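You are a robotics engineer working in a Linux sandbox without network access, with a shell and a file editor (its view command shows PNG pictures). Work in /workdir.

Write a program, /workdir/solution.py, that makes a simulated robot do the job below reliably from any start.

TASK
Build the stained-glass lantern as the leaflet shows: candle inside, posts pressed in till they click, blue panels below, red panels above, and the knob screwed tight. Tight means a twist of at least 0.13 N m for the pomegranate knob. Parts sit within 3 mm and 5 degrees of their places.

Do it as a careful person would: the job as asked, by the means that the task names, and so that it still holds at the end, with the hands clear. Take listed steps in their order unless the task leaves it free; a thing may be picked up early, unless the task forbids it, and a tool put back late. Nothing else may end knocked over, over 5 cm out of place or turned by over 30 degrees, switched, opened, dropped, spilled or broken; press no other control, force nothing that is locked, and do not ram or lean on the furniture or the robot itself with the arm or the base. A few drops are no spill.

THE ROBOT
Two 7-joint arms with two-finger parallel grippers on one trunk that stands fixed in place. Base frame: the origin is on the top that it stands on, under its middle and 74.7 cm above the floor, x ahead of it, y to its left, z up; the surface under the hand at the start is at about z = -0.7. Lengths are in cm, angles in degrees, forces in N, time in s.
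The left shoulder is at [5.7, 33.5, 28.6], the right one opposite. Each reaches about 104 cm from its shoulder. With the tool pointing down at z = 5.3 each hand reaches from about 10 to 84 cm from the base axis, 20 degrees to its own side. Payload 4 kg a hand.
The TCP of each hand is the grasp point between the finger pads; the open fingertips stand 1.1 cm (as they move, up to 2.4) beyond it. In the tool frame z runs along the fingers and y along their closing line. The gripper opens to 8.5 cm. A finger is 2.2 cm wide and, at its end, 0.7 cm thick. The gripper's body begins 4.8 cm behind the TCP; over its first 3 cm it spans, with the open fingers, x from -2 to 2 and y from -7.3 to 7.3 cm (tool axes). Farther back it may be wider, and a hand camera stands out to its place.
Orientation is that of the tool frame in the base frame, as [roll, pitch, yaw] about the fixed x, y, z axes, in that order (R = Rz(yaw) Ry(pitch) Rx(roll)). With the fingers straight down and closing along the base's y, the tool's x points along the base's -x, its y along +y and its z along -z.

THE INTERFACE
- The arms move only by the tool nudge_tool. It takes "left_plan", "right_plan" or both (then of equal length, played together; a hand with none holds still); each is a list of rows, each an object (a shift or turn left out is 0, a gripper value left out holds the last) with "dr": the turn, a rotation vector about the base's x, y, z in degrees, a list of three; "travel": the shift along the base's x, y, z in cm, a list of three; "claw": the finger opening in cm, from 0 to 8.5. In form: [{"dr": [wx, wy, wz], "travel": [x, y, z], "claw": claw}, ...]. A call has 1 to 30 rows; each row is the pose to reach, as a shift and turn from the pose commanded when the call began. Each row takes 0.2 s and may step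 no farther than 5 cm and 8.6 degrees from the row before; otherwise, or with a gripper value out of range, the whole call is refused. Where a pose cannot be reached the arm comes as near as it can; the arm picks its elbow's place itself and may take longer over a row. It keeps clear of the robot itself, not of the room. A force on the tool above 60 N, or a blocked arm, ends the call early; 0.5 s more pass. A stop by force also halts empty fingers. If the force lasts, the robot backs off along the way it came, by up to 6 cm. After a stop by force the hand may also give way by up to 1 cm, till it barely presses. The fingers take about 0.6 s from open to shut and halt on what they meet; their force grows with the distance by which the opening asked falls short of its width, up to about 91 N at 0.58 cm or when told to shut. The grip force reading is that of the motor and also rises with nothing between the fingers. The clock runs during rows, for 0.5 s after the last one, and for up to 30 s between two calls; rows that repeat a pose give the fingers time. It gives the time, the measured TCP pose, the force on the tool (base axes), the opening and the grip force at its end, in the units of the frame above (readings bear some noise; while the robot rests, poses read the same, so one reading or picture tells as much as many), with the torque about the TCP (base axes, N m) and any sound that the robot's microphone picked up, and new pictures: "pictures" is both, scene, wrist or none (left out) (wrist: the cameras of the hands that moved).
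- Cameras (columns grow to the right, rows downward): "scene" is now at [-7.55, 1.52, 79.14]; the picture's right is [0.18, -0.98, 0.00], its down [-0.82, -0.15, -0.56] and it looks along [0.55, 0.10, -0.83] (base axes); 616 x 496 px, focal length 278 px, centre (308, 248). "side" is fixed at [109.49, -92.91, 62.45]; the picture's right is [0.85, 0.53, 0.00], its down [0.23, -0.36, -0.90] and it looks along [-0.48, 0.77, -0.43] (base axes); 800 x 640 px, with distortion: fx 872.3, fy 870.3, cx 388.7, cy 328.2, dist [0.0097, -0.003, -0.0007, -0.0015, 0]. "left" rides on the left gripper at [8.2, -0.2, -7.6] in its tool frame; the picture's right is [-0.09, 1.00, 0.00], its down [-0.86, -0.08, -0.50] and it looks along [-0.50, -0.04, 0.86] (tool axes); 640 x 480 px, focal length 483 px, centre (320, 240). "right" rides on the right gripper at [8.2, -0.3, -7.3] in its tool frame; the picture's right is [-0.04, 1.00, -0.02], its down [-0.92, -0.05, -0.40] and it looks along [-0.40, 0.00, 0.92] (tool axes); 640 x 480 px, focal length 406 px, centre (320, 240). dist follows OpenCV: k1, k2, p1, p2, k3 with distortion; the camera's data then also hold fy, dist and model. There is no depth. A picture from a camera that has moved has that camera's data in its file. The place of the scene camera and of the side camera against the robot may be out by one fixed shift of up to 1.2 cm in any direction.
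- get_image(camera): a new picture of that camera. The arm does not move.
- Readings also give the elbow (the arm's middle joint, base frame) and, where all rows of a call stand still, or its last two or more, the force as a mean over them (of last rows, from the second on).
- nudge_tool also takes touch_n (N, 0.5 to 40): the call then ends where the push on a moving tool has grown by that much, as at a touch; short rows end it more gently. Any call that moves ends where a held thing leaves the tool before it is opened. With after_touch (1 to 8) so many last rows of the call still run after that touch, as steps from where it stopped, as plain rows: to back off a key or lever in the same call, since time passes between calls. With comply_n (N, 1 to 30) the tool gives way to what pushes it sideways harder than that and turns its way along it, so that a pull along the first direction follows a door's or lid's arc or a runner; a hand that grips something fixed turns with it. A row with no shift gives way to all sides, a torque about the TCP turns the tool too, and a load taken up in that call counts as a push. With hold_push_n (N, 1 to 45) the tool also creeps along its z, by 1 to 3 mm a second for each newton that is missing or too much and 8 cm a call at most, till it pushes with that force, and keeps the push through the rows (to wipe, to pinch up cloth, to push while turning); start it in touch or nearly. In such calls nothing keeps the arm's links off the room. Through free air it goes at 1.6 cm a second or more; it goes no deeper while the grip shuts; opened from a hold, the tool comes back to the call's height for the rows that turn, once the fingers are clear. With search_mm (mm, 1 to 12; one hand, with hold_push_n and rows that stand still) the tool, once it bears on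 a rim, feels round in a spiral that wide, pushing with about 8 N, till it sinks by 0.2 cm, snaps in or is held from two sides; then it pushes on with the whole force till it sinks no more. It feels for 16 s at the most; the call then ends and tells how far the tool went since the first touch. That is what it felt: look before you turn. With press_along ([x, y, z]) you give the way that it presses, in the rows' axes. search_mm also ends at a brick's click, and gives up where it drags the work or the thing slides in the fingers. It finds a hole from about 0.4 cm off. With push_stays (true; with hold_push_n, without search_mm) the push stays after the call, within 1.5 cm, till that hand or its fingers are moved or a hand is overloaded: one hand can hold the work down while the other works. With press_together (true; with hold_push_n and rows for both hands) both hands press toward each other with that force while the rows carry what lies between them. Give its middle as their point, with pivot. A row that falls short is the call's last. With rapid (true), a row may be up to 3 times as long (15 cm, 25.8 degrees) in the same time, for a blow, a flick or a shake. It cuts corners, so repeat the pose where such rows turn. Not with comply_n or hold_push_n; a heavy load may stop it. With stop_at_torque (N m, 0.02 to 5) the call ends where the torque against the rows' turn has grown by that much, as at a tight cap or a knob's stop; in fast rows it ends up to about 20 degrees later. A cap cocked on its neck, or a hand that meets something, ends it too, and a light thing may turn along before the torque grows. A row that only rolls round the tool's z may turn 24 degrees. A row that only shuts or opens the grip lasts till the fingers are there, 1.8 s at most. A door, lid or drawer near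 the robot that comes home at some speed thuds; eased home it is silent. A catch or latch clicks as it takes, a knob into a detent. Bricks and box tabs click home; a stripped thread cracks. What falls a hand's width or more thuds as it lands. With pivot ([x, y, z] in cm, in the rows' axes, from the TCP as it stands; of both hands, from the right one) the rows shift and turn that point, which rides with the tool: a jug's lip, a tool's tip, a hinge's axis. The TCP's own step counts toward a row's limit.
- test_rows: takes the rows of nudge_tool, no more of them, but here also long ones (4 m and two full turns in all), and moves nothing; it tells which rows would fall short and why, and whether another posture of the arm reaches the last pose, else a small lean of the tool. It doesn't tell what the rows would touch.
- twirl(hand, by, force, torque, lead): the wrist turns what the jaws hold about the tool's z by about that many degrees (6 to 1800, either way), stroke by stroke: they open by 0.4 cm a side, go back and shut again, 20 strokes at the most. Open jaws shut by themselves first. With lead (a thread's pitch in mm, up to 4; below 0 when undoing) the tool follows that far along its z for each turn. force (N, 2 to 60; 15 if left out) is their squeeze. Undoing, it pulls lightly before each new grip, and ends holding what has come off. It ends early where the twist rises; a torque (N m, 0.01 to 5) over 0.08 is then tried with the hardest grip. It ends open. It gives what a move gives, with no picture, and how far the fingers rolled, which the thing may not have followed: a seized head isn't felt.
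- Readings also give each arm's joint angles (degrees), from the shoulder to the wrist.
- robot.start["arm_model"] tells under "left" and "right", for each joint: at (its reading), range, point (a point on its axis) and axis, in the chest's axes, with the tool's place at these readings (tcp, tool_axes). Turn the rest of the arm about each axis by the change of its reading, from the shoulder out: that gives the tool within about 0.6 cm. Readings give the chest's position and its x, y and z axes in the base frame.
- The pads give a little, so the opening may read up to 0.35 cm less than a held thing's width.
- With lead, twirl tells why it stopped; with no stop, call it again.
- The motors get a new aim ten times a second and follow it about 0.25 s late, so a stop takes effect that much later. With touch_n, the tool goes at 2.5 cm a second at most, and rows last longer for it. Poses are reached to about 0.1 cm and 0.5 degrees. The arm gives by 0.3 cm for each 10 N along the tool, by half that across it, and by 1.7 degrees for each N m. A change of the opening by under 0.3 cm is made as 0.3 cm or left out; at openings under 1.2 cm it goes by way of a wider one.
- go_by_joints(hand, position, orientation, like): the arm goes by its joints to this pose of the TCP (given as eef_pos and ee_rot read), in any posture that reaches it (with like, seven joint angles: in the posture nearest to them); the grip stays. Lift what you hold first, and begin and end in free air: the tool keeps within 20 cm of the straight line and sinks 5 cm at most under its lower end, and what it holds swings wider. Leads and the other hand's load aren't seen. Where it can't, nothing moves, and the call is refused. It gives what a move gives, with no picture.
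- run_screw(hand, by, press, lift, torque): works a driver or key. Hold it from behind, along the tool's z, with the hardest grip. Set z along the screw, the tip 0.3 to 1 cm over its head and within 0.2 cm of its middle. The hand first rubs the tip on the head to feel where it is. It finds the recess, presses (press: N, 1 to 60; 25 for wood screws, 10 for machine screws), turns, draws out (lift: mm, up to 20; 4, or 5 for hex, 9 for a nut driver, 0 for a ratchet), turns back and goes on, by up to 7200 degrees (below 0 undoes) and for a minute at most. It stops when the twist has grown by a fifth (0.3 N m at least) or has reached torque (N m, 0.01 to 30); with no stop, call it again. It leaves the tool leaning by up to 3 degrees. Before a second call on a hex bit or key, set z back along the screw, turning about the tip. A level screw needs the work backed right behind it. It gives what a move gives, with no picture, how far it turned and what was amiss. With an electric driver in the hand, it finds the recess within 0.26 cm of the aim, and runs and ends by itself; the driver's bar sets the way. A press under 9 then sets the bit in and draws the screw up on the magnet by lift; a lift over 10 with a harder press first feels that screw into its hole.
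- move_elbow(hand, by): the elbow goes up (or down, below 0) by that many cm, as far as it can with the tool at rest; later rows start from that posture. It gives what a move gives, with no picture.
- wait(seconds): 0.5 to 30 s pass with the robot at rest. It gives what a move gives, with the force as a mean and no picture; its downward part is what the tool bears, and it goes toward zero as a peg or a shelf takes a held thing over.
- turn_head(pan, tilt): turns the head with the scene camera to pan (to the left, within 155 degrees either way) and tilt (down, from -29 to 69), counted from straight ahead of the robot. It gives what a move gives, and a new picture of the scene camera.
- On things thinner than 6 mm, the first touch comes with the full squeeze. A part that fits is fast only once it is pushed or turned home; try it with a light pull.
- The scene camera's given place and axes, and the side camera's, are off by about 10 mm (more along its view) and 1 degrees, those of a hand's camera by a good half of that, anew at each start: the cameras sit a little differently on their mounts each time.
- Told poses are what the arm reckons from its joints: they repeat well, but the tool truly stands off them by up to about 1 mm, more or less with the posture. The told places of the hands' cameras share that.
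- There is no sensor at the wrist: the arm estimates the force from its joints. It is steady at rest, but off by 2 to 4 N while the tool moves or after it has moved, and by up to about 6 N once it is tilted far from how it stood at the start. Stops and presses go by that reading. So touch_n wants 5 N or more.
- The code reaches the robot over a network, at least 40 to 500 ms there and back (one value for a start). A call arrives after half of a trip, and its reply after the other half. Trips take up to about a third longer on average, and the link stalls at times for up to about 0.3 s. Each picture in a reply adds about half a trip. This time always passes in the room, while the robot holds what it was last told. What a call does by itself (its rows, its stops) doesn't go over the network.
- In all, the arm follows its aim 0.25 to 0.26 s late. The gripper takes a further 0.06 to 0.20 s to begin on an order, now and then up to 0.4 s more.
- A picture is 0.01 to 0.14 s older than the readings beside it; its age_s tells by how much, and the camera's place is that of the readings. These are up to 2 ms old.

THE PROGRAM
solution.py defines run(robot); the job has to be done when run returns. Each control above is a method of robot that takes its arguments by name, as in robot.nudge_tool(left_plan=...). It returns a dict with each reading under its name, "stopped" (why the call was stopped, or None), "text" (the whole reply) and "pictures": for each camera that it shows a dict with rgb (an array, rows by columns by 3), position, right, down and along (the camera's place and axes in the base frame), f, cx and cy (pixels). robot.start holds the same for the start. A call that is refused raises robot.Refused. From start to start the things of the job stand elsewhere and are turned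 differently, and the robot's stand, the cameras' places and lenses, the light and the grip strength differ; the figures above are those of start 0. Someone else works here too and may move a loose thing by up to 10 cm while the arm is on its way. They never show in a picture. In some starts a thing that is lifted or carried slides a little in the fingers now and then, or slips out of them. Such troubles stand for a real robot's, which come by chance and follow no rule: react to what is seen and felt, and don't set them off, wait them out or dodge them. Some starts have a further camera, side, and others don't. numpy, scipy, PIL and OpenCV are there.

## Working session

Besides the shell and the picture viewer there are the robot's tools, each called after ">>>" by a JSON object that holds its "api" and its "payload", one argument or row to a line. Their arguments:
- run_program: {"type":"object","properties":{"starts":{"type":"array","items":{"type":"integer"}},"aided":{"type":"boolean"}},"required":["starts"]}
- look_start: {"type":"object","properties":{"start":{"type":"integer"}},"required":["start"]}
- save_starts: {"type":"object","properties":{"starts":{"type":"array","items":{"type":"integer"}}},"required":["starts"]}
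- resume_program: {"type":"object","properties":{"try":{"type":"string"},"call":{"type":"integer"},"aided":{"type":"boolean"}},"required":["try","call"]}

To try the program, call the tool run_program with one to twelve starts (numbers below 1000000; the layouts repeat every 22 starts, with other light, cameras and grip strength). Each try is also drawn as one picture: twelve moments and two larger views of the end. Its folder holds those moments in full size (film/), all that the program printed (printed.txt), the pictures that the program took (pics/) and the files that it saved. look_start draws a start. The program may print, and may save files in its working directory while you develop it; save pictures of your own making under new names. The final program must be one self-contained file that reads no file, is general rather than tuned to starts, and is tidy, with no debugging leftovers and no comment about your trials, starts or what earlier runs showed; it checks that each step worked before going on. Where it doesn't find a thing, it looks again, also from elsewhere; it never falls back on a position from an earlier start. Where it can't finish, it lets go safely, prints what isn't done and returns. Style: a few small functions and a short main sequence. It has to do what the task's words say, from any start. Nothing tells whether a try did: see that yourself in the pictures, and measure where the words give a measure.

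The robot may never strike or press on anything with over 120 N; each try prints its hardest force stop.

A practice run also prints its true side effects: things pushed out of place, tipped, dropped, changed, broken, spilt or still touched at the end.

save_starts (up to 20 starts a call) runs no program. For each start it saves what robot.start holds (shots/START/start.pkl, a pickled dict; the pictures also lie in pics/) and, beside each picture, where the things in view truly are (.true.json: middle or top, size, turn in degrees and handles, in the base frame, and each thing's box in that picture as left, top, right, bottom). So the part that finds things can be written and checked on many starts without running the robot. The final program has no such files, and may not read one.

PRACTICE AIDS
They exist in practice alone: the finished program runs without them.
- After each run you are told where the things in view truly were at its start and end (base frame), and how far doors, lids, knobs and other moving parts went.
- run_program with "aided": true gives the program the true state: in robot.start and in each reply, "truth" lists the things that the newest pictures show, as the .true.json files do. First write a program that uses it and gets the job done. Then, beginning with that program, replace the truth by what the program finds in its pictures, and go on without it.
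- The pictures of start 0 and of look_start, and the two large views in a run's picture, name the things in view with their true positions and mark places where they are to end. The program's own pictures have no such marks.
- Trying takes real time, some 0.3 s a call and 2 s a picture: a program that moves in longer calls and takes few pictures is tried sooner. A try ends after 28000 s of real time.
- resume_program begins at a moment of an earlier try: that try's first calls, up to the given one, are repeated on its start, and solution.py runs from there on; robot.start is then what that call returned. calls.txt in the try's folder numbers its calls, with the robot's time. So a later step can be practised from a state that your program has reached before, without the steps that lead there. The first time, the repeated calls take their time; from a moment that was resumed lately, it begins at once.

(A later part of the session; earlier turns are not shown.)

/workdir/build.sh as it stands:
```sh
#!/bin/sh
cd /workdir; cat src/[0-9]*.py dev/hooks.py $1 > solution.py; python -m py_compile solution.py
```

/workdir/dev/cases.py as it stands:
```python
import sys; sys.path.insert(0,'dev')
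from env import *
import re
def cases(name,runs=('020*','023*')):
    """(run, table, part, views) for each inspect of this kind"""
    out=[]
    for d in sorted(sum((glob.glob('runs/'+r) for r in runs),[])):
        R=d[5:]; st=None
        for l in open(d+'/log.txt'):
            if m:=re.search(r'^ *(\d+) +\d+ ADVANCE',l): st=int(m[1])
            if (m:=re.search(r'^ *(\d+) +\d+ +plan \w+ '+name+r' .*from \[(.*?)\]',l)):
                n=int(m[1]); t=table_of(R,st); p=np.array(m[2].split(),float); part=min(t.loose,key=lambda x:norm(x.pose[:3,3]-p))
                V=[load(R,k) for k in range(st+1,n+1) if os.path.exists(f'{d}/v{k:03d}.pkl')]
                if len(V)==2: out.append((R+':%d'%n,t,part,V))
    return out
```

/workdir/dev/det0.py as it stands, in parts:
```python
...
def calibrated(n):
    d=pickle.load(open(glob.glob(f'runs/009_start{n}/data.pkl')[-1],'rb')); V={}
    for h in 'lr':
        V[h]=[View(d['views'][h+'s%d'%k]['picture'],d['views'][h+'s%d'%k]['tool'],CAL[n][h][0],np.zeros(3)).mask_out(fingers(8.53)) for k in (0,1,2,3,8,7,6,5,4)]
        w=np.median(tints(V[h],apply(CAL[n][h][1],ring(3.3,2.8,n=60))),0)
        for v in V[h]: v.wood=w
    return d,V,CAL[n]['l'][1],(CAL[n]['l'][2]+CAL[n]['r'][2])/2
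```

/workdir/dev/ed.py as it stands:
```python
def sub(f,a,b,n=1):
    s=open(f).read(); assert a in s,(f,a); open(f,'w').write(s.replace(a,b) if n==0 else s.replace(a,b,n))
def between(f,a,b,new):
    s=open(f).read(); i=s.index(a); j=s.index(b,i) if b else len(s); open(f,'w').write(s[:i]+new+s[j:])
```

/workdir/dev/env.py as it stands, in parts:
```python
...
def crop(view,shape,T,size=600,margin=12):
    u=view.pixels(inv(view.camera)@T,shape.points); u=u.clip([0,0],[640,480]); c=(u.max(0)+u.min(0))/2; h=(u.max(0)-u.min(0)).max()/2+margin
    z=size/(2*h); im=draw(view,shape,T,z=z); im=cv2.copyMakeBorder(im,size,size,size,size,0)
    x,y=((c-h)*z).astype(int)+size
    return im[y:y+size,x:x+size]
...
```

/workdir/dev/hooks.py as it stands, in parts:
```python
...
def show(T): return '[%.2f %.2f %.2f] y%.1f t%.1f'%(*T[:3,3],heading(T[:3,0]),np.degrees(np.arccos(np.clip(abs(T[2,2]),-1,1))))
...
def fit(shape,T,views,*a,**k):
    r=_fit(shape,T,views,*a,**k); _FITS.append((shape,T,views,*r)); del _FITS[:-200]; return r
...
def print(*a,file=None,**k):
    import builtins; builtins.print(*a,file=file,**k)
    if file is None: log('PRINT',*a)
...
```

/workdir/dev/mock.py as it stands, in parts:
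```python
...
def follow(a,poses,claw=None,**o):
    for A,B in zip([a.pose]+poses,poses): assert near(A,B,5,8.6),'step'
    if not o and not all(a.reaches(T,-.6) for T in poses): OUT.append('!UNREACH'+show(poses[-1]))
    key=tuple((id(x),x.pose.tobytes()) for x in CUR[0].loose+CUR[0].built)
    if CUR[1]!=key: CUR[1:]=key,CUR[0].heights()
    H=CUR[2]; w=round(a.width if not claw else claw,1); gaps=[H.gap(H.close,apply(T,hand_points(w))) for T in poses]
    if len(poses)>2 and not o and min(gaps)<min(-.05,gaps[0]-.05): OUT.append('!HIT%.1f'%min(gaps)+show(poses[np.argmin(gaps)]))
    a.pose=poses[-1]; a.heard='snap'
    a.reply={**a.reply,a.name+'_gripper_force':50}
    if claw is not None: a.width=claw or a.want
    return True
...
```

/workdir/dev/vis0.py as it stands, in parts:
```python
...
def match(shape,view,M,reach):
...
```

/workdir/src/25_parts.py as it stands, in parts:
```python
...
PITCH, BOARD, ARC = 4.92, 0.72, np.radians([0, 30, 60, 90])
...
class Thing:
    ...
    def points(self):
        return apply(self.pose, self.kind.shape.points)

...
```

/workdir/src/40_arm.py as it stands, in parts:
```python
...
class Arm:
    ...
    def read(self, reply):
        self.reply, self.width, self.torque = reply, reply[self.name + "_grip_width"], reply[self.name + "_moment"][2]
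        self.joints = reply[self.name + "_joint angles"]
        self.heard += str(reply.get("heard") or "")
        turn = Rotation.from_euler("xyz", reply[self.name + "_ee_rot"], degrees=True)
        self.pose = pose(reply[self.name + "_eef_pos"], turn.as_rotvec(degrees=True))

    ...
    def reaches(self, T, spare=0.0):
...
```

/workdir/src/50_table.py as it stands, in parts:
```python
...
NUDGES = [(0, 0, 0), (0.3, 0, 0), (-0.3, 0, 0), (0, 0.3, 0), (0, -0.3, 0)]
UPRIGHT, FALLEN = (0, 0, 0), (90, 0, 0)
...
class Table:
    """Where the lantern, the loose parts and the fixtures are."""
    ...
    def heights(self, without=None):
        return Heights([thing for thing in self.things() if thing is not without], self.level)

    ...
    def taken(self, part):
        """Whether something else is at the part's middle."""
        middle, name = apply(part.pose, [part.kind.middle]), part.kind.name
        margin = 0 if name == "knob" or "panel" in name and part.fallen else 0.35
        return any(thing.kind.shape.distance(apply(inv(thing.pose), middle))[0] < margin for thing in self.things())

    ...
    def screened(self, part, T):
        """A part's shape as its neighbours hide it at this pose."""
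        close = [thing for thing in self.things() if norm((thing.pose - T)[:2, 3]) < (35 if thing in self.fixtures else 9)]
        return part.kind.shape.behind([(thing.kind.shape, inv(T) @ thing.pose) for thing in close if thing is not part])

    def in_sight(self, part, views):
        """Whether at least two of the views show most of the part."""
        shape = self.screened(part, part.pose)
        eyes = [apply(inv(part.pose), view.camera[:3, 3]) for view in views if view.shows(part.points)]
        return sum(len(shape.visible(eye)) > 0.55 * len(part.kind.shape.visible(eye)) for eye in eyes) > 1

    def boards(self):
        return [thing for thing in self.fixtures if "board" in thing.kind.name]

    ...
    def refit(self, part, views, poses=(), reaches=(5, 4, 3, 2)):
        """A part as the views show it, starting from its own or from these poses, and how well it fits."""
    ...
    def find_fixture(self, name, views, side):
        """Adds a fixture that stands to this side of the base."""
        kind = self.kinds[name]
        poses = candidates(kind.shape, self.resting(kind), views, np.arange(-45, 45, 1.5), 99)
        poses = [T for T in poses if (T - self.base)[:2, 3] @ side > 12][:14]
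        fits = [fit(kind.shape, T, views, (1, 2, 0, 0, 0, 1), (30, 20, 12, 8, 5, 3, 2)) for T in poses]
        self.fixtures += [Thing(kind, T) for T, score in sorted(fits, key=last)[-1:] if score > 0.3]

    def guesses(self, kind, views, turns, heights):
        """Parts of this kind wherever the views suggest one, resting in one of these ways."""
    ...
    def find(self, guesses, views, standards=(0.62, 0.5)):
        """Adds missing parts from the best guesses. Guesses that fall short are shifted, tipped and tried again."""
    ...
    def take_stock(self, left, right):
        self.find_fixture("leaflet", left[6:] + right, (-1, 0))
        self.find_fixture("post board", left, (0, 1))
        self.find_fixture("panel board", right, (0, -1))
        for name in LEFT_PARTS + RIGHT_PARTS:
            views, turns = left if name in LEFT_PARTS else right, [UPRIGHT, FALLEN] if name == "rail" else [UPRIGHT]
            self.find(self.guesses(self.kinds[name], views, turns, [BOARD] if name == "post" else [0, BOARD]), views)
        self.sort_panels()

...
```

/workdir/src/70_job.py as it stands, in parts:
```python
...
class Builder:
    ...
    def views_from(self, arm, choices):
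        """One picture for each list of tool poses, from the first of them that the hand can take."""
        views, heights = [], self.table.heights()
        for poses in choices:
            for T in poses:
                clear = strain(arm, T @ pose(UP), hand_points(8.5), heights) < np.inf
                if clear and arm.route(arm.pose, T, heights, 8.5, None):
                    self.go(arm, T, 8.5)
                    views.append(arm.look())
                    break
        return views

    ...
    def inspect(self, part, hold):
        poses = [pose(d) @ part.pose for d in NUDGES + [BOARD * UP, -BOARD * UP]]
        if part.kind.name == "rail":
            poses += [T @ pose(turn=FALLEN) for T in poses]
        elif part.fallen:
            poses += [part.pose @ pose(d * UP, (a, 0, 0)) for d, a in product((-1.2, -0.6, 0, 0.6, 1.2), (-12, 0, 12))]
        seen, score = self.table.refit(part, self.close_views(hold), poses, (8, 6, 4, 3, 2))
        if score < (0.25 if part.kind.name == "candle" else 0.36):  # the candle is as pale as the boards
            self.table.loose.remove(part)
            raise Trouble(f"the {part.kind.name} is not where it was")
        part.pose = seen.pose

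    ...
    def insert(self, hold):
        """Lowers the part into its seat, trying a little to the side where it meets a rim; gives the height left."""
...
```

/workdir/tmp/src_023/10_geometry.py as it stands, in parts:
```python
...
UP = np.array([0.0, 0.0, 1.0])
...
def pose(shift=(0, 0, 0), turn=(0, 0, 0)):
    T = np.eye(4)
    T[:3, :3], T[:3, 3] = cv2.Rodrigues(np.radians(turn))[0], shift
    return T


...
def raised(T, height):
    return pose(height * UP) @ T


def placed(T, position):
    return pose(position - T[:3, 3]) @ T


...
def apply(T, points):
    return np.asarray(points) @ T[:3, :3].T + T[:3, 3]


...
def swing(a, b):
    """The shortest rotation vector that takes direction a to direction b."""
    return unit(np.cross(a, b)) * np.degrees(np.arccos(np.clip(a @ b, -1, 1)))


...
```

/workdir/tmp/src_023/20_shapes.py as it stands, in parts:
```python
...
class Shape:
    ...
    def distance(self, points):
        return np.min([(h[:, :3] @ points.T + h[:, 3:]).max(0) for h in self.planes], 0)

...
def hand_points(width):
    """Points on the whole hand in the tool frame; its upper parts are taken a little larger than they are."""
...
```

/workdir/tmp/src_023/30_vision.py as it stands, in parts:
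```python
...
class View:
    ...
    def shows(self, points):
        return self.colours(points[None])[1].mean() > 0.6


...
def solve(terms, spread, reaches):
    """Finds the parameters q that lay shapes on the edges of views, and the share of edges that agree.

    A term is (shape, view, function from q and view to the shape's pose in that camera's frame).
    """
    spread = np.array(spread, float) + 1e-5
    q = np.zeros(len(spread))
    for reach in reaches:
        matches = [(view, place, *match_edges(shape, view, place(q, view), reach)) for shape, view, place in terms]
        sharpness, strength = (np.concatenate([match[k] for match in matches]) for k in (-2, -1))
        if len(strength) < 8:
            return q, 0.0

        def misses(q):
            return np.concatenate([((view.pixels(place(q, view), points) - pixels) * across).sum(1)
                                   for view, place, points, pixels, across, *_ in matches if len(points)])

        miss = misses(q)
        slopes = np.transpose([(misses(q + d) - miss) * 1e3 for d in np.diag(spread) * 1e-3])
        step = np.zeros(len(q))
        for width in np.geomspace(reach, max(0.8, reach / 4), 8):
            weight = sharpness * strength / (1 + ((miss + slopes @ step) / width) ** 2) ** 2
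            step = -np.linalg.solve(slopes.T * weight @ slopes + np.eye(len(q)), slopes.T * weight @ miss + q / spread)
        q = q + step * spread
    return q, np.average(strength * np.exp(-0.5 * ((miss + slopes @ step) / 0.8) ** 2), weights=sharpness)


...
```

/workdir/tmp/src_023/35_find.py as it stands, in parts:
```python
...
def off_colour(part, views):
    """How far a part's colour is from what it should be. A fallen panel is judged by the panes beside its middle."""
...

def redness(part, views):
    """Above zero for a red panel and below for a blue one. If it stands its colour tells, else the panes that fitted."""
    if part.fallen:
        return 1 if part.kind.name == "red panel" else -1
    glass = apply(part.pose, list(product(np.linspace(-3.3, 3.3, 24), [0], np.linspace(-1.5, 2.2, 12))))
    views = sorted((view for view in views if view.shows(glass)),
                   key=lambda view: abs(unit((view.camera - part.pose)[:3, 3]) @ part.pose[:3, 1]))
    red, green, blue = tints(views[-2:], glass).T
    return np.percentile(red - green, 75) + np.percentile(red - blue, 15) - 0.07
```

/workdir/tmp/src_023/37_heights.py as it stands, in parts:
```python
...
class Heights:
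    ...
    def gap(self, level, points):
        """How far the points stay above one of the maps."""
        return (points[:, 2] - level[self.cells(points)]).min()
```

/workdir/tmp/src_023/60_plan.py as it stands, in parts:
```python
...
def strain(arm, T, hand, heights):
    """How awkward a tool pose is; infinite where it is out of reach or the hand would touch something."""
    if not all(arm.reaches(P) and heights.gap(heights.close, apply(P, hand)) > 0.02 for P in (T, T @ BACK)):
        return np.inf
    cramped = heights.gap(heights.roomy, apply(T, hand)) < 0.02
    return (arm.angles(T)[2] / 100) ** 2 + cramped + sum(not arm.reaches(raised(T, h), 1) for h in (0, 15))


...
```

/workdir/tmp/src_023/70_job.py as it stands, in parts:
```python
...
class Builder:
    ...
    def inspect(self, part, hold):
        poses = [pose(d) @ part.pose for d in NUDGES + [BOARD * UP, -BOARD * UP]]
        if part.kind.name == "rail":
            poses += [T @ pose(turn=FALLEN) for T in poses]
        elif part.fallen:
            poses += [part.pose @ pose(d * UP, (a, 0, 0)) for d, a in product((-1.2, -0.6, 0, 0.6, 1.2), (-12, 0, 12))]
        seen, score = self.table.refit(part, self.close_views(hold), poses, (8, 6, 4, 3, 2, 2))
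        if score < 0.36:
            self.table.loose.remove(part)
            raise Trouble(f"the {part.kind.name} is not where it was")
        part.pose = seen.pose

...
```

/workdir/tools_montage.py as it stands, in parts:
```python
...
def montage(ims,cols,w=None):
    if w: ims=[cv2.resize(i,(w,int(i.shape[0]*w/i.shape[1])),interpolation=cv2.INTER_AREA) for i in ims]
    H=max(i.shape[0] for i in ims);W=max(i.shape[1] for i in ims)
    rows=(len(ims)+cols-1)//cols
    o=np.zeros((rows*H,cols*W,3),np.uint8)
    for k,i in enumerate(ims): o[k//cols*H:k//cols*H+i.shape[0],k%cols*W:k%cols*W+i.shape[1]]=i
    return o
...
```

```bash
cd /workdir && export OMP_NUM_THREADS=1 OPENBLAS_NUM_THREADS=1 && (python dev/mock.py 23 24 27 28 32 > tmp/m0.out 2>&1 &) ; python dev/mock.py 35 36 38 39 43; sleep 10; cat tmp/d0.out tmp/m0.out
```

```text
35 U relay(l base [55.  3.]->[52.  0.]) l30 l10 l l l r r r r r r r20 r10 r r r r l relay(l knob [35. 31.]->[38. 24.]) r 55s
36 U relay(l base [65.  4.]->[50. -2.]) l10 l10 l l l r r r r r r r r20 r r r r l l 36s
38 U U relay(l base [54.  8.]->[42.  8.]) l30 l l l l r r r r r r r10 l r r r r l l relay(l knob [35. 39.]->[46. 40.]) l 45s
39 U l10 l l l l r r r r r l r10 HAND(r rail [ 49. -43.]->[ 46. -28.]) r r r r r l l relay(l knob [35. 31.]->[38. 24.]) r 45s
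43 U l l10 l l l r r r r r10 r10 !HIT-0.6[28.54 -29.65 9.66] yaw 84.7 tilt 160.0 r20 relay(r rail [ 20. -41.]->[38.  8.]) l r r r r l r 35s
23 21 [[30.3, -20.0], [54.4, 13.9], [52.1, -42.7]] 52s 
27 21 [[20.7, -3.7], [49.9, 23.5], [50.5, -35.9]] 63s [('red lattice panel', 0, 'red panel', '0.30', 0, '0.02'), ('cross rail', 0, 'rail', '0.08', 1, '-0.43')]
32 21 [[23.0, 5.1], [54.5, 28.4], [59.8, -26.0]] 57s [('lantern roof', 6, 'roof', '0.53', 7, '0.21')]
36 21 [[24.2, 7.4], [54.5, 30.2], [60.8, -27.9]] 47s 
39 21 [[20.6, 8.1], [46.4, 28.9], [55.6, -27.6]] 48s [('cross rail', 90, 'rail', '0.06', 86, '0.07')]
43 21 [[21.8, -4.2], [57.9, 17.6], [52.6, -39.2]] 58s 
23 U l30 l20 l20 l l r r r r r r rH[-3.2  2.1  0. ]>[-0.8  0.   2. ]90 rH[-3.2  2.1  0. ]>[0.8 0.  2. ]90 r r r r l10 l10 r 50s
24 U l10 l10 l l l r r r r r20 r10 r10 l r r r r l relay(l knob [32. 38.]->[38. 24.]) r 39s
27 U l10 l10 l10 l10 l r r r r r10 r10 relay(r rail [ 23. -35.]->[ 38. -12.]) r FAIL rail no rail is found where a hand can take it 23s
28 U l10 l30 l10 l10 l r r r r r r r r20 r r r r l10 l10 r 33s
32 U l l l l l r r r r r10 r10 r relay(r rail [ 54. -15.]->[ 38. -24.]) r10 r r r r l l 35s
```

```bash
cd /workdir && export OMP_NUM_THREADS=1 OPENBLAS_NUM_THREADS=1 && cat > tmp/c.py <<'E'
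import sys; sys.path.insert(0,'dev')
from cases import *
ims=[]
for R,t,part,V in cases('rail',('020_start30',)):
    if not R.endswith(':503'): continue
    poses = [pose(d) @ part.pose for d in NUDGES + [BOARD * UP, -BOARD * UP]]
    for T in poses+[raised(part.pose,.3)]:
        a=t.refit(part,V,[T],(8,6,4,3,2)); print(show(T),show(a[0].pose),a[1],off_colour(a[0],V),t.level)
    ims+=[crop(v,part.kind.shape,a[0].pose,600,40) for v in V]
cv2.imwrite('/tmp/m.png',montage(ims,2))
E
python tmp/c.py; cat dev/det0.py; sed -n 1,14p dev/plan0.py
```

```text
[16.95 -20.75 -0.10] yaw 55.7 tilt 0.0 [16.91 -20.74 -0.40] yaw 54.7 tilt 2.9 0.4670710900971758 0.03002452850341797 -0.6782743769162556
[17.25 -20.75 -0.10] yaw 55.7 tilt 0.0 [16.97 -20.61 -0.54] yaw 55.0 tilt 1.7 0.4088174711070663 0.02947092056274414 -0.6782743769162556
[16.65 -20.75 -0.10] yaw 55.7 tilt 0.0 [16.88 -20.82 1.15] yaw 57.4 tilt 6.7 0.30580329375940957 0.019865036010742188 -0.6782743769162556
[16.95 -20.45 -0.10] yaw 55.7 tilt 0.0 [16.98 -20.60 -0.50] yaw 55.2 tilt 0.5 0.4102516329669285 0.029707908630371094 -0.6782743769162556
[16.95 -21.05 -0.10] yaw 55.7 tilt 0.0 [16.91 -20.74 -0.40] yaw 54.7 tilt 2.9 0.46830103539959717 0.03002452850341797 -0.6782743769162556
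[16.95 -20.75 0.62] yaw 55.7 tilt 0.0 [16.95 -20.91 1.08] yaw 56.5 tilt 5.8 0.2935662144845222 0.025105953216552734 -0.6782743769162556
[16.95 -20.75 -0.82] yaw 55.7 tilt 0.0 [16.91 -20.74 -0.41] yaw 54.7 tilt 2.9 0.46740906300943313 0.02993011474609375 -0.6782743769162556
[16.95 -20.75 0.20] yaw 55.7 tilt 0.0 [16.91 -20.74 -0.40] yaw 54.7 tilt 2.9 0.46601515408675925 0.029869556427001953 -0.6782743769162556
exec(open('dev/env.py').read())
CAL=pickle.load(open('tmp/cal.pkl','rb'))
def calibrated(n):
    d=pickle.load(open(glob.glob(f'runs/009_start{n}/data.pkl')[-1],'rb')); V={}
    for h in 'lr':
        V[h]=[View(d['views'][h+'s%d'%k]['picture'],d['views'][h+'s%d'%k]['tool'],CAL[n][h][0],np.zeros(3)).mask_out(fingers(8.53)) for k in (0,1,2,3,8,7,6,5,4)]
        w=np.median(tints(V[h],apply(CAL[n][h][1],ring(3.3,2.8,n=60))),0)
        for v in V[h]: v.wood=w
    return d,V,CAL[n]['l'][1],(CAL[n]['l'][2]+CAL[n]['r'][2])/2
exec(open('dev/env.py').read())
def setup(n):
    class Rb: start=pickle.load(open(f'runs/009_start{n}/data.pkl','rb'))['start']
    b=Builder.__new__(Builder); b.arms=[Arm(Rb,'left'),Arm(Rb,'right')]; B,s,loose,fix=pickle.load(open(f'tmp/stock{n}.pkl','rb')); t=b.table=Table(B,s,b.arms)
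    t.loose+=[Thing(t.kinds[k],t.settled(t.kinds[k],T)) for k,T in loose if k!='base']; t.fixtures+=[Thing(t.kinds[k],T) for k,T in fix]; return b,t
def simulate(b):
    t=b.table; out=[]
    for kind in map(t.kinds.get,STEPS):
        for i in range(10):
            parts=[p for p in t.loose if p.kind is kind]
            if not parts or not t.free_seats(kind): break
            if kind.name=='base' and remoteness(b.arms,parts[0].pose)<REACH: t.build_on(parts[0]); continue
            t0=time.time()
            try: part,p=b.next_move(parts)
```

View /tmp/m.png

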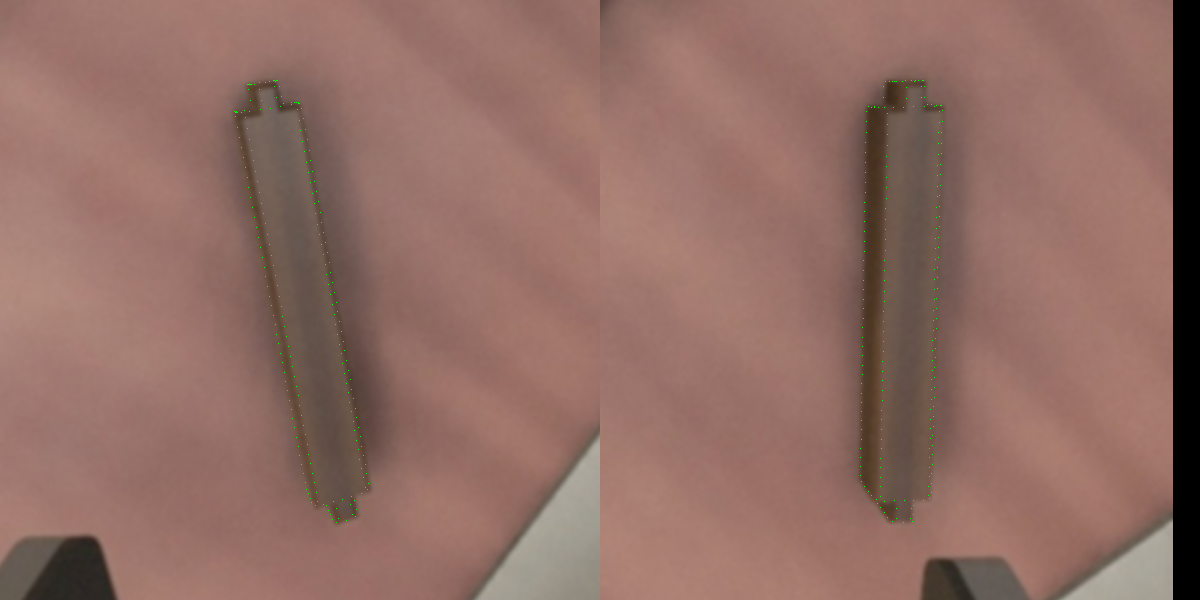

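```bash
cd /workdir && export OMP_NUM_THREADS=1 OPENBLAS_NUM_THREADS=1 && cat > tmp/e.py <<'E'
import sys; sys.path.insert(0,'dev')
from ed import *
f='src/50_table.py'
between(f,'    def sunk','    def refit(','')
between(f,'    def settled','    def free_places','''    def depths(self, points):
        """How far the points lie under the top of the table or of a board."""
        under = points * [1, 1, 0] + (self.level + BOARD / 2) * UP
        on_board = sum(board.kind.shape.distance(apply(inv(board.pose), under)) < -0.2 for board in self.boards())
        return self.level + BOARD * self.size * on_board - points[:, 2]

    def settled(self, kind, T):
        """A pose that is almost on the table or a board put onto it, and made level if it almost is."""
        axis = max(np.r_[T[:3, :3].T, -T[:3, :3].T], key=last)
        level = placed(pose(turn=swing(axis, UP)) @ T, T[:3, 3]) if axis[2] > 0.999 else T
        depth = self.depths(apply(level, kind.shape.points)).max()
        return raised(level, depth) if -0.15 < depth < 0.6 else T

''')
between(f,'            for stage in (reaches','        return max(fits, key=last)','''            for stage in (reaches, [2]):  # what hides the part changes as the fit moves it
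                T, score = fit(self.screened(part, T), T, views, doubt, stage)
                T = self.settled(part.kind, T)
            seen = Thing(part.kind, T)
            score -= off_colour(seen, views) + 0.3 * np.mean(self.depths(seen.points) > 0.3)
            fits.append((seen, score - 0.06 * (part.kind.name == "rail" and seen.fallen)))  # in doubt a rail is upright
''')
E
python tmp/e.py; cat > tmp/c.py <<'E'
import sys; sys.path.insert(0,'dev')
from cases import *
for R,t,part,V in cases('rail'):
    x=min(V[0].truth+V[1].truth,key=lambda x:norm(x['centre']-part.pose[:3,3]))
    poses = [pose(d) @ part.pose for d in NUDGES + [BOARD * UP, -BOARD * UP]]
    a=t.refit(part,V,poses,(8,6,4,3,2)); b=t.refit(part,V,[T @ pose(turn=FALLEN) for T in poses],(8,6,4,3,2))
    if a[0].fallen: a,b=b,a
    w=max(a,b,key=last)[0]; e=w.pose[:3,3]-x['centre']
    if abs(a[1]-b[1])<.13 or abs(e).max()>.13: print(R,x['tilt'],'up %.2f side %.2f'%(a[1],b[1]),e.round(2))
E
(python dev/det5.py 0 > tmp/d0.out 2>&1 &) ; python dev/det5.py 1; python tmp/c.py;  sleep 30; cat tmp/d0.out
```

```text
24 21 [[18.1, -1.9], [48.0, 30.1], [51.8, -24.6]] 49s 
28 21 [[26.5, -20.2], [53.6, 19.1], [57.0, -36.9]] 49s 
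35 21 [[24.1, 7.0], [56.1, 31.7], [61.4, -27.0]] 52s 
38 20 [[18.2, -1.9], [44.4, 36.4], [52.6, -19.5]] 50s [('lantern candle', 0, 'post', '6.98', 0, '-0.02')]
41 21 [[23.5, -4.8], [56.6, 11.6], [52.7, -44.3]] 53s [('cross rail', 0, 'rail', '0.53', 4, '0.11')]
020_start23:355 90 up 0.61 side 0.73 [-0.03 -0.01  0.02]
020_start30:503 0 up 0.33 side 0.35 [ 0.06 -0.02  0.  ]
023_start49:453 0 up 0.79 side 0.67 [-0.02  0.01  0.12]
023_start61:502 0 up 0.73 side 0.61 [-0.02 -0.01  0.04]
023_start61:1046 0 up 0.81 side 0.66 [0.1  0.04 0.23]
```

```bash
cd /workdir && export OMP_NUM_THREADS=1 OPENBLAS_NUM_THREADS=1 && cat tmp/d0.out; cat > tmp/e.py <<'E'
import sys; sys.path.insert(0,'dev')
from ed import *
f='src/50_table.py'
sub(f,'''fit(self.screened(part, T), T, views, doubt, stage)
                T = self.settled(part.kind, T)
            seen = Thing(part.kind, T)''','''fit(self.screened(part, self.settled(part.kind, T)), T, views, doubt, stage)
            seen = Thing(part.kind, self.settled(part.kind, T))''')
E
python tmp/e.py; python tmp/c.py &
cat > tmp/d.py <<'E'
exec(open('dev/det0.py').read())
d,V,B,s=calibrated(38); tb=Table(B,s,[]); left,right=V['l'],V['r']
tb.find_fixture("post board", left, (0, 1))
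for name in ('post','frame','roof'): tb.find(tb.guesses(tb.kinds[name], left, [UPRIGHT], [BOARD] if name == "post" else [0, BOARD]), left)
F=sorted([tb.refit(g,left) for g in tb.guesses(tb.kinds['candle'],left,[UPRIGHT],[0,BOARD])],key=last)[::-1]
for p,s in F[:6]: print(show(p.pose),s,tb.taken(p),tb.in_sight(p,left),off_colour(p,left),tb.level)
p=F[0][0]
cv2.imwrite('/tmp/m.png',montage([crop(v,p.kind.shape,p.pose,400,30) for v in left if v.shows(p.points)][:6],3))
E
python tmp/d.py; wait
```

```text
020_start23:355 90 up 0.61 side 0.73 [-0.03 -0.01  0.02]
020_start30:503 0 up 0.52 side 0.39 [0.01 0.06 0.22]
023_start49:339 0 up 0.81 side 0.68 [-0.04  0.03  0.08]
023_start49:453 0 up 0.80 side 0.71 [-0.02  0.02  0.12]
023_start61:1046 0 up 0.81 side 0.66 [0.1  0.04 0.24]
[35.11 25.68 0.58] yaw 11.7 tilt 0.0 0.497053357760983 False True 0 -0.17667625187879446
[35.10 25.73 -0.17] yaw 19.0 tilt 0.0 0.35355975754685437 False True 0 -0.17667625187879446
[23.92 5.13 0.58] yaw 29.0 tilt 0.0 0.34271452455831447 False True 0 -0.17667625187879446
[59.16 -16.58 0.58] yaw 0.2 tilt 0.0 0.3423658138805854 False False 0 -0.17667625187879446
[23.70 5.21 -0.18] yaw 26.3 tilt 0.0 0.2965331911689565 False True 0 -0.17667625187879446
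[50.58 -16.69 0.59] yaw 18.3 tilt 0.0 0.28812698320283453 False True 0 -0.17667625187879446
```

View /tmp/m.png

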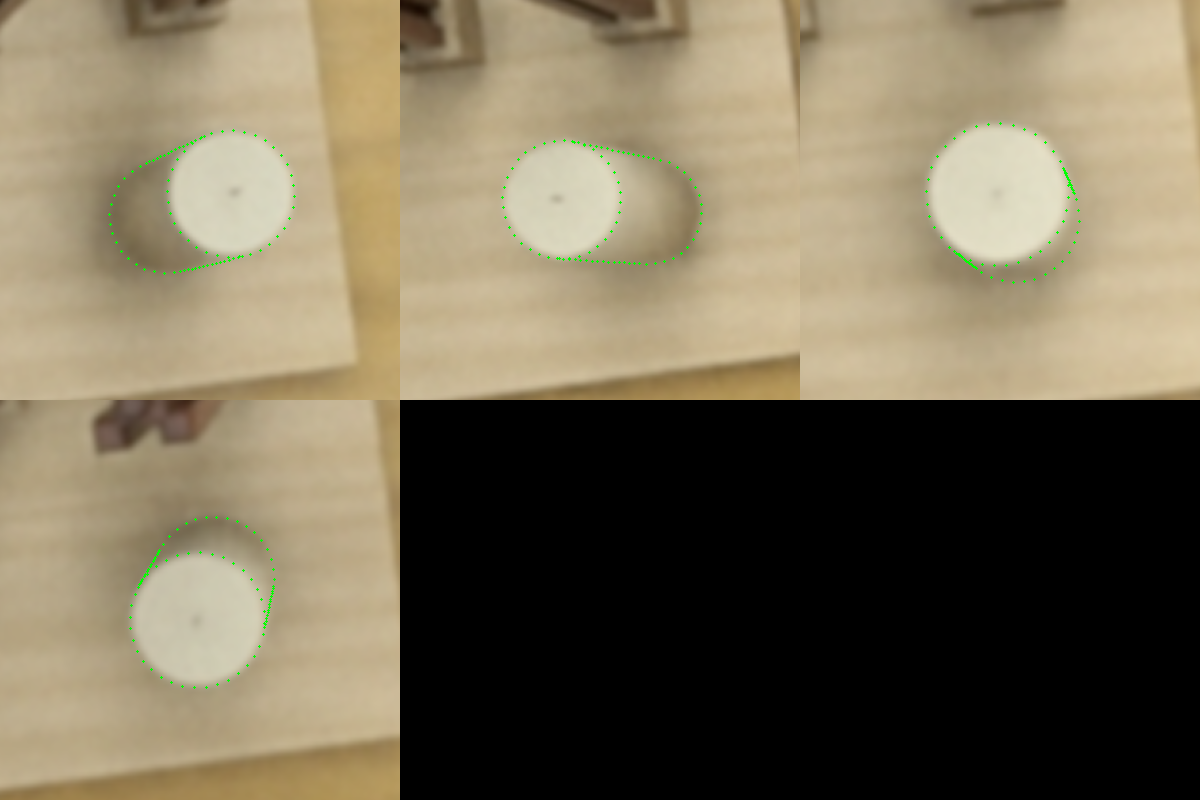

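```bash
cd /workdir && export OMP_NUM_THREADS=1 OPENBLAS_NUM_THREADS=1 && cat tmp/d0.out; cat > tmp/e.py <<'E'
import sys; sys.path.insert(0,'dev')
from ed import *
f='src/50_table.py'
between(f,'            score -= off_colour','        return max(fits, key=last)','''            sunk = np.mean(self.depths(seen.points) > 0.3)
            fits.append((seen, score + allowance(seen) - off_colour(seen, views) - 0.3 * sunk))
''')
sub('src/35_find.py','def redness(','''def allowance(part):
    """A standing candle's sides are as pale as the boards, so it fits less well. A rail is upright in case of doubt."""
    return {("candle", False): 0.1, ("rail", True): -0.06}.get((part.kind.name, bool(part.fallen)), 0)


def redness(''')
sub('src/70_job.py','if score < (0.25 if part.kind.name == "candle" else 0.36):  # the candle is as pale as the boards','if score < 0.36:')
sub('dev/mock.py',"OUT.append('!HIT%.1f'%min(gaps)+show(poses[np.argmin(gaps)]))","OUT.append('!HIT%.1f'%min(gaps)+show(poses[np.argmin(gaps)])+str([f.name for f in __import__('traceback').extract_stack()][4:])+' %d/%d '%(np.argmin(gaps),len(gaps))+show(a.pose)+show(poses[-1]))")
E
python tmp/e.py; python dev/det5.py 0 > tmp/d0.out 2>&1 & python dev/det5.py 1; wait; cat tmp/d0.out; python dev/mock.py 43 & python dev/mock.py 27; wait
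```

```text
23 21 [[30.3, -20.0], [54.4, 13.9], [52.1, -42.7]] 45s 
27 21 [[20.7, -3.7], [49.9, 23.5], [50.5, -35.9]] 57s [('blue lattice panel', 0, 'blue panel', '3.91', 0, '0.02'), ('red lattice panel', 0, 'red panel', '0.30', 0, '0.02'), ('FALSE', 'blue panel', '[24.00 9.53 3.59] yaw 93.7 tilt 3.5', np.float64(0.56))]
32 21 [[23.0, 5.1], [54.5, 28.4], [59.8, -26.0]] 52s [('lantern roof', 6, 'roof', '0.53', 7, '0.21')]
36 21 [[24.2, 7.4], [54.5, 30.2], [60.8, -27.9]] 52s 
39 21 [[20.6, 8.1], [46.4, 28.9], [55.6, -27.6]] 49s [('cross rail', 90, 'rail', '0.06', 86, '0.07')]
43 21 [[21.8, -4.2], [57.9, 17.6], [52.6, -39.2]] 49s 
24 21 [[18.1, -1.9], [48.0, 30.1], [51.8, -24.6]] 50s 
28 21 [[26.5, -20.2], [53.6, 19.1], [57.0, -36.9]] 49s 
35 21 [[24.1, 7.0], [56.1, 31.7], [61.4, -27.0]] 51s 
38 21 [[18.2, -1.9], [44.4, 36.4], [52.6, -19.5]] 52s 
41 21 [[23.5, -4.8], [56.6, 11.6], [52.7, -44.3]] 55s [('cross rail', 0, 'rail', '0.52', 4, '0.11')]
23 21 [[30.3, -20.0], [54.4, 13.9], [52.1, -42.7]] 47s 
27 21 [[20.7, -3.7], [49.9, 23.5], [50.5, -35.9]] 60s [('red lattice panel', 0, 'red panel', '0.30', 0, '0.02')]
32 21 [[23.0, 5.1], [54.5, 28.4], [59.8, -26.0]] 52s [('lantern roof', 6, 'roof', '0.53', 7, '0.21')]
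36 21 [[24.2, 7.4], [54.5, 30.2], [60.8, -27.9]] 54s 
39 21 [[20.6, 8.1], [46.4, 28.9], [55.6, -27.6]] 51s [('cross rail', 90, 'rail', '0.06', 86, '0.07')]
43 21 [[21.8, -4.2], [57.9, 17.6], [52.6, -39.2]] 48s 
43 U l l10 l l l r r r r r10 r10 !HIT-0.6[28.54 -29.65 9.66] yaw 84.7 tilt 160.0['close_views', 'views_from', 'go', 'travel', 'follow'] 9/11 [39.99 -30.71 9.66] yaw 84.7 tilt 160.0[28.54 -29.65 9.66] yaw 84.7 tilt 160.0 r20 relay(r rail [ 20. -41.]->[38.  8.]) l r r r r l r 38s
27 U l10 l10 l10 l10 l r r r r r10 r20 !UNREACH[56.12 -1.94 23.86] yaw -3.8 tilt 160.0 !CHECK r10 relay(r rail [ 23. -35.]->[ 38. -12.]) r r r r r l10 l10 relay(l knob [42. 39.]->[42. 24.]) r 44s
```

```bash
cd /workdir && export OMP_NUM_THREADS=1 OPENBLAS_NUM_THREADS=1 && cat > tmp/e.py <<'E'
import sys; sys.path.insert(0,'dev')
from ed import *
sub('src/30_vision.py','''        sharpness, strength = (np.concatenate([match[k] for match in matches]) for k in (-2, -1))
        if len(strength) < 8:
            return q, 0.0
''','''        if sum(len(match[-1]) for match in matches) < 8:
            return q, 0.0
        sharpness, strength = (np.concatenate([match[k] for match in matches]) for k in (-2, -1))
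''')
f='src/70_job.py'
sub(f,'''        views, heights = [], self.table.heights()
''','''        views, heights, hand = [], self.table.heights(), hand_points(8.5)
''')
sub(f,'''clear = strain(arm, T @ pose(UP), hand_points(8.5), heights) < np.inf
''','''clear = arm.reaches(T) and heights.gap(heights.roomy, apply(T, hand)) > 0.9
''')
E
python tmp/e.py; (python dev/mock.py 23 24 27 28 32 > tmp/m0.out 2>&1 &) ; python dev/mock.py 35 36 38 39 43; sleep 20; cat tmp/m0.out
```

```text
35 U relay(l base [55.  3.]->[52.  0.]) l30 l10 l l l r r r r r r r20 r10 r r r r l relay(l knob [35. 31.]->[38. 24.]) r 42s
36 U relay(l base [65.  4.]->[50. -2.]) l10 l10 l l l r r r r r r r r20 r r r r l l 38s
38 U U relay(l base [54.  8.]->[42.  8.]) l30 l l l l r r r r r r r10 l r r r r l l relay(l knob [35. 39.]->[46. 40.]) l 48s
39 U l10 l l l l r r r r r l r10 HAND(r rail [ 49. -43.]->[ 46. -28.]) r r r r r l l relay(l knob [35. 31.]->[38. 24.]) r 46s
43 U l l10 l l l r r r r r10 r10 r20 relay(r rail [ 20. -41.]->[38.  8.]) l r r r r l r 37s
23 U l30 l20 l20 l l r r r r r r rH[-3.2  2.1  0. ]>[-0.8  0.   2. ]90 rH[-3.2  2.1  0. ]>[0.8 0.  2. ]90 r r r r l10 l10 r 37s
24 U l10 l10 l l l r r r r r20 r10 r10 l r r r r l relay(l knob [32. 38.]->[38. 24.]) r 41s
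27 U l10 l10 l10 l10 l r r r r r10 r20 !UNREACH[56.12 -1.94 23.86] yaw -3.8 tilt 160.0 r10 relay(r rail [ 23. -35.]->[ 38. -12.]) r r r r r l10 l10 relay(l knob [42. 39.]->[42. 24.]) r 43s
28 U l10 l30 l10 l10 l r r r r r r r r20 r r r r l10 l10 r 35s
32 U l l l l l r r r r r10 r10 r relay(r rail [ 54. -15.]->[ 38. -24.]) r10 r r r r l l 36s
```

```bash
cd /workdir && ./build.sh && df -h /workdir | tail -1
```

```text
/dev/vda        252G  4.4G   77G   6% /
```

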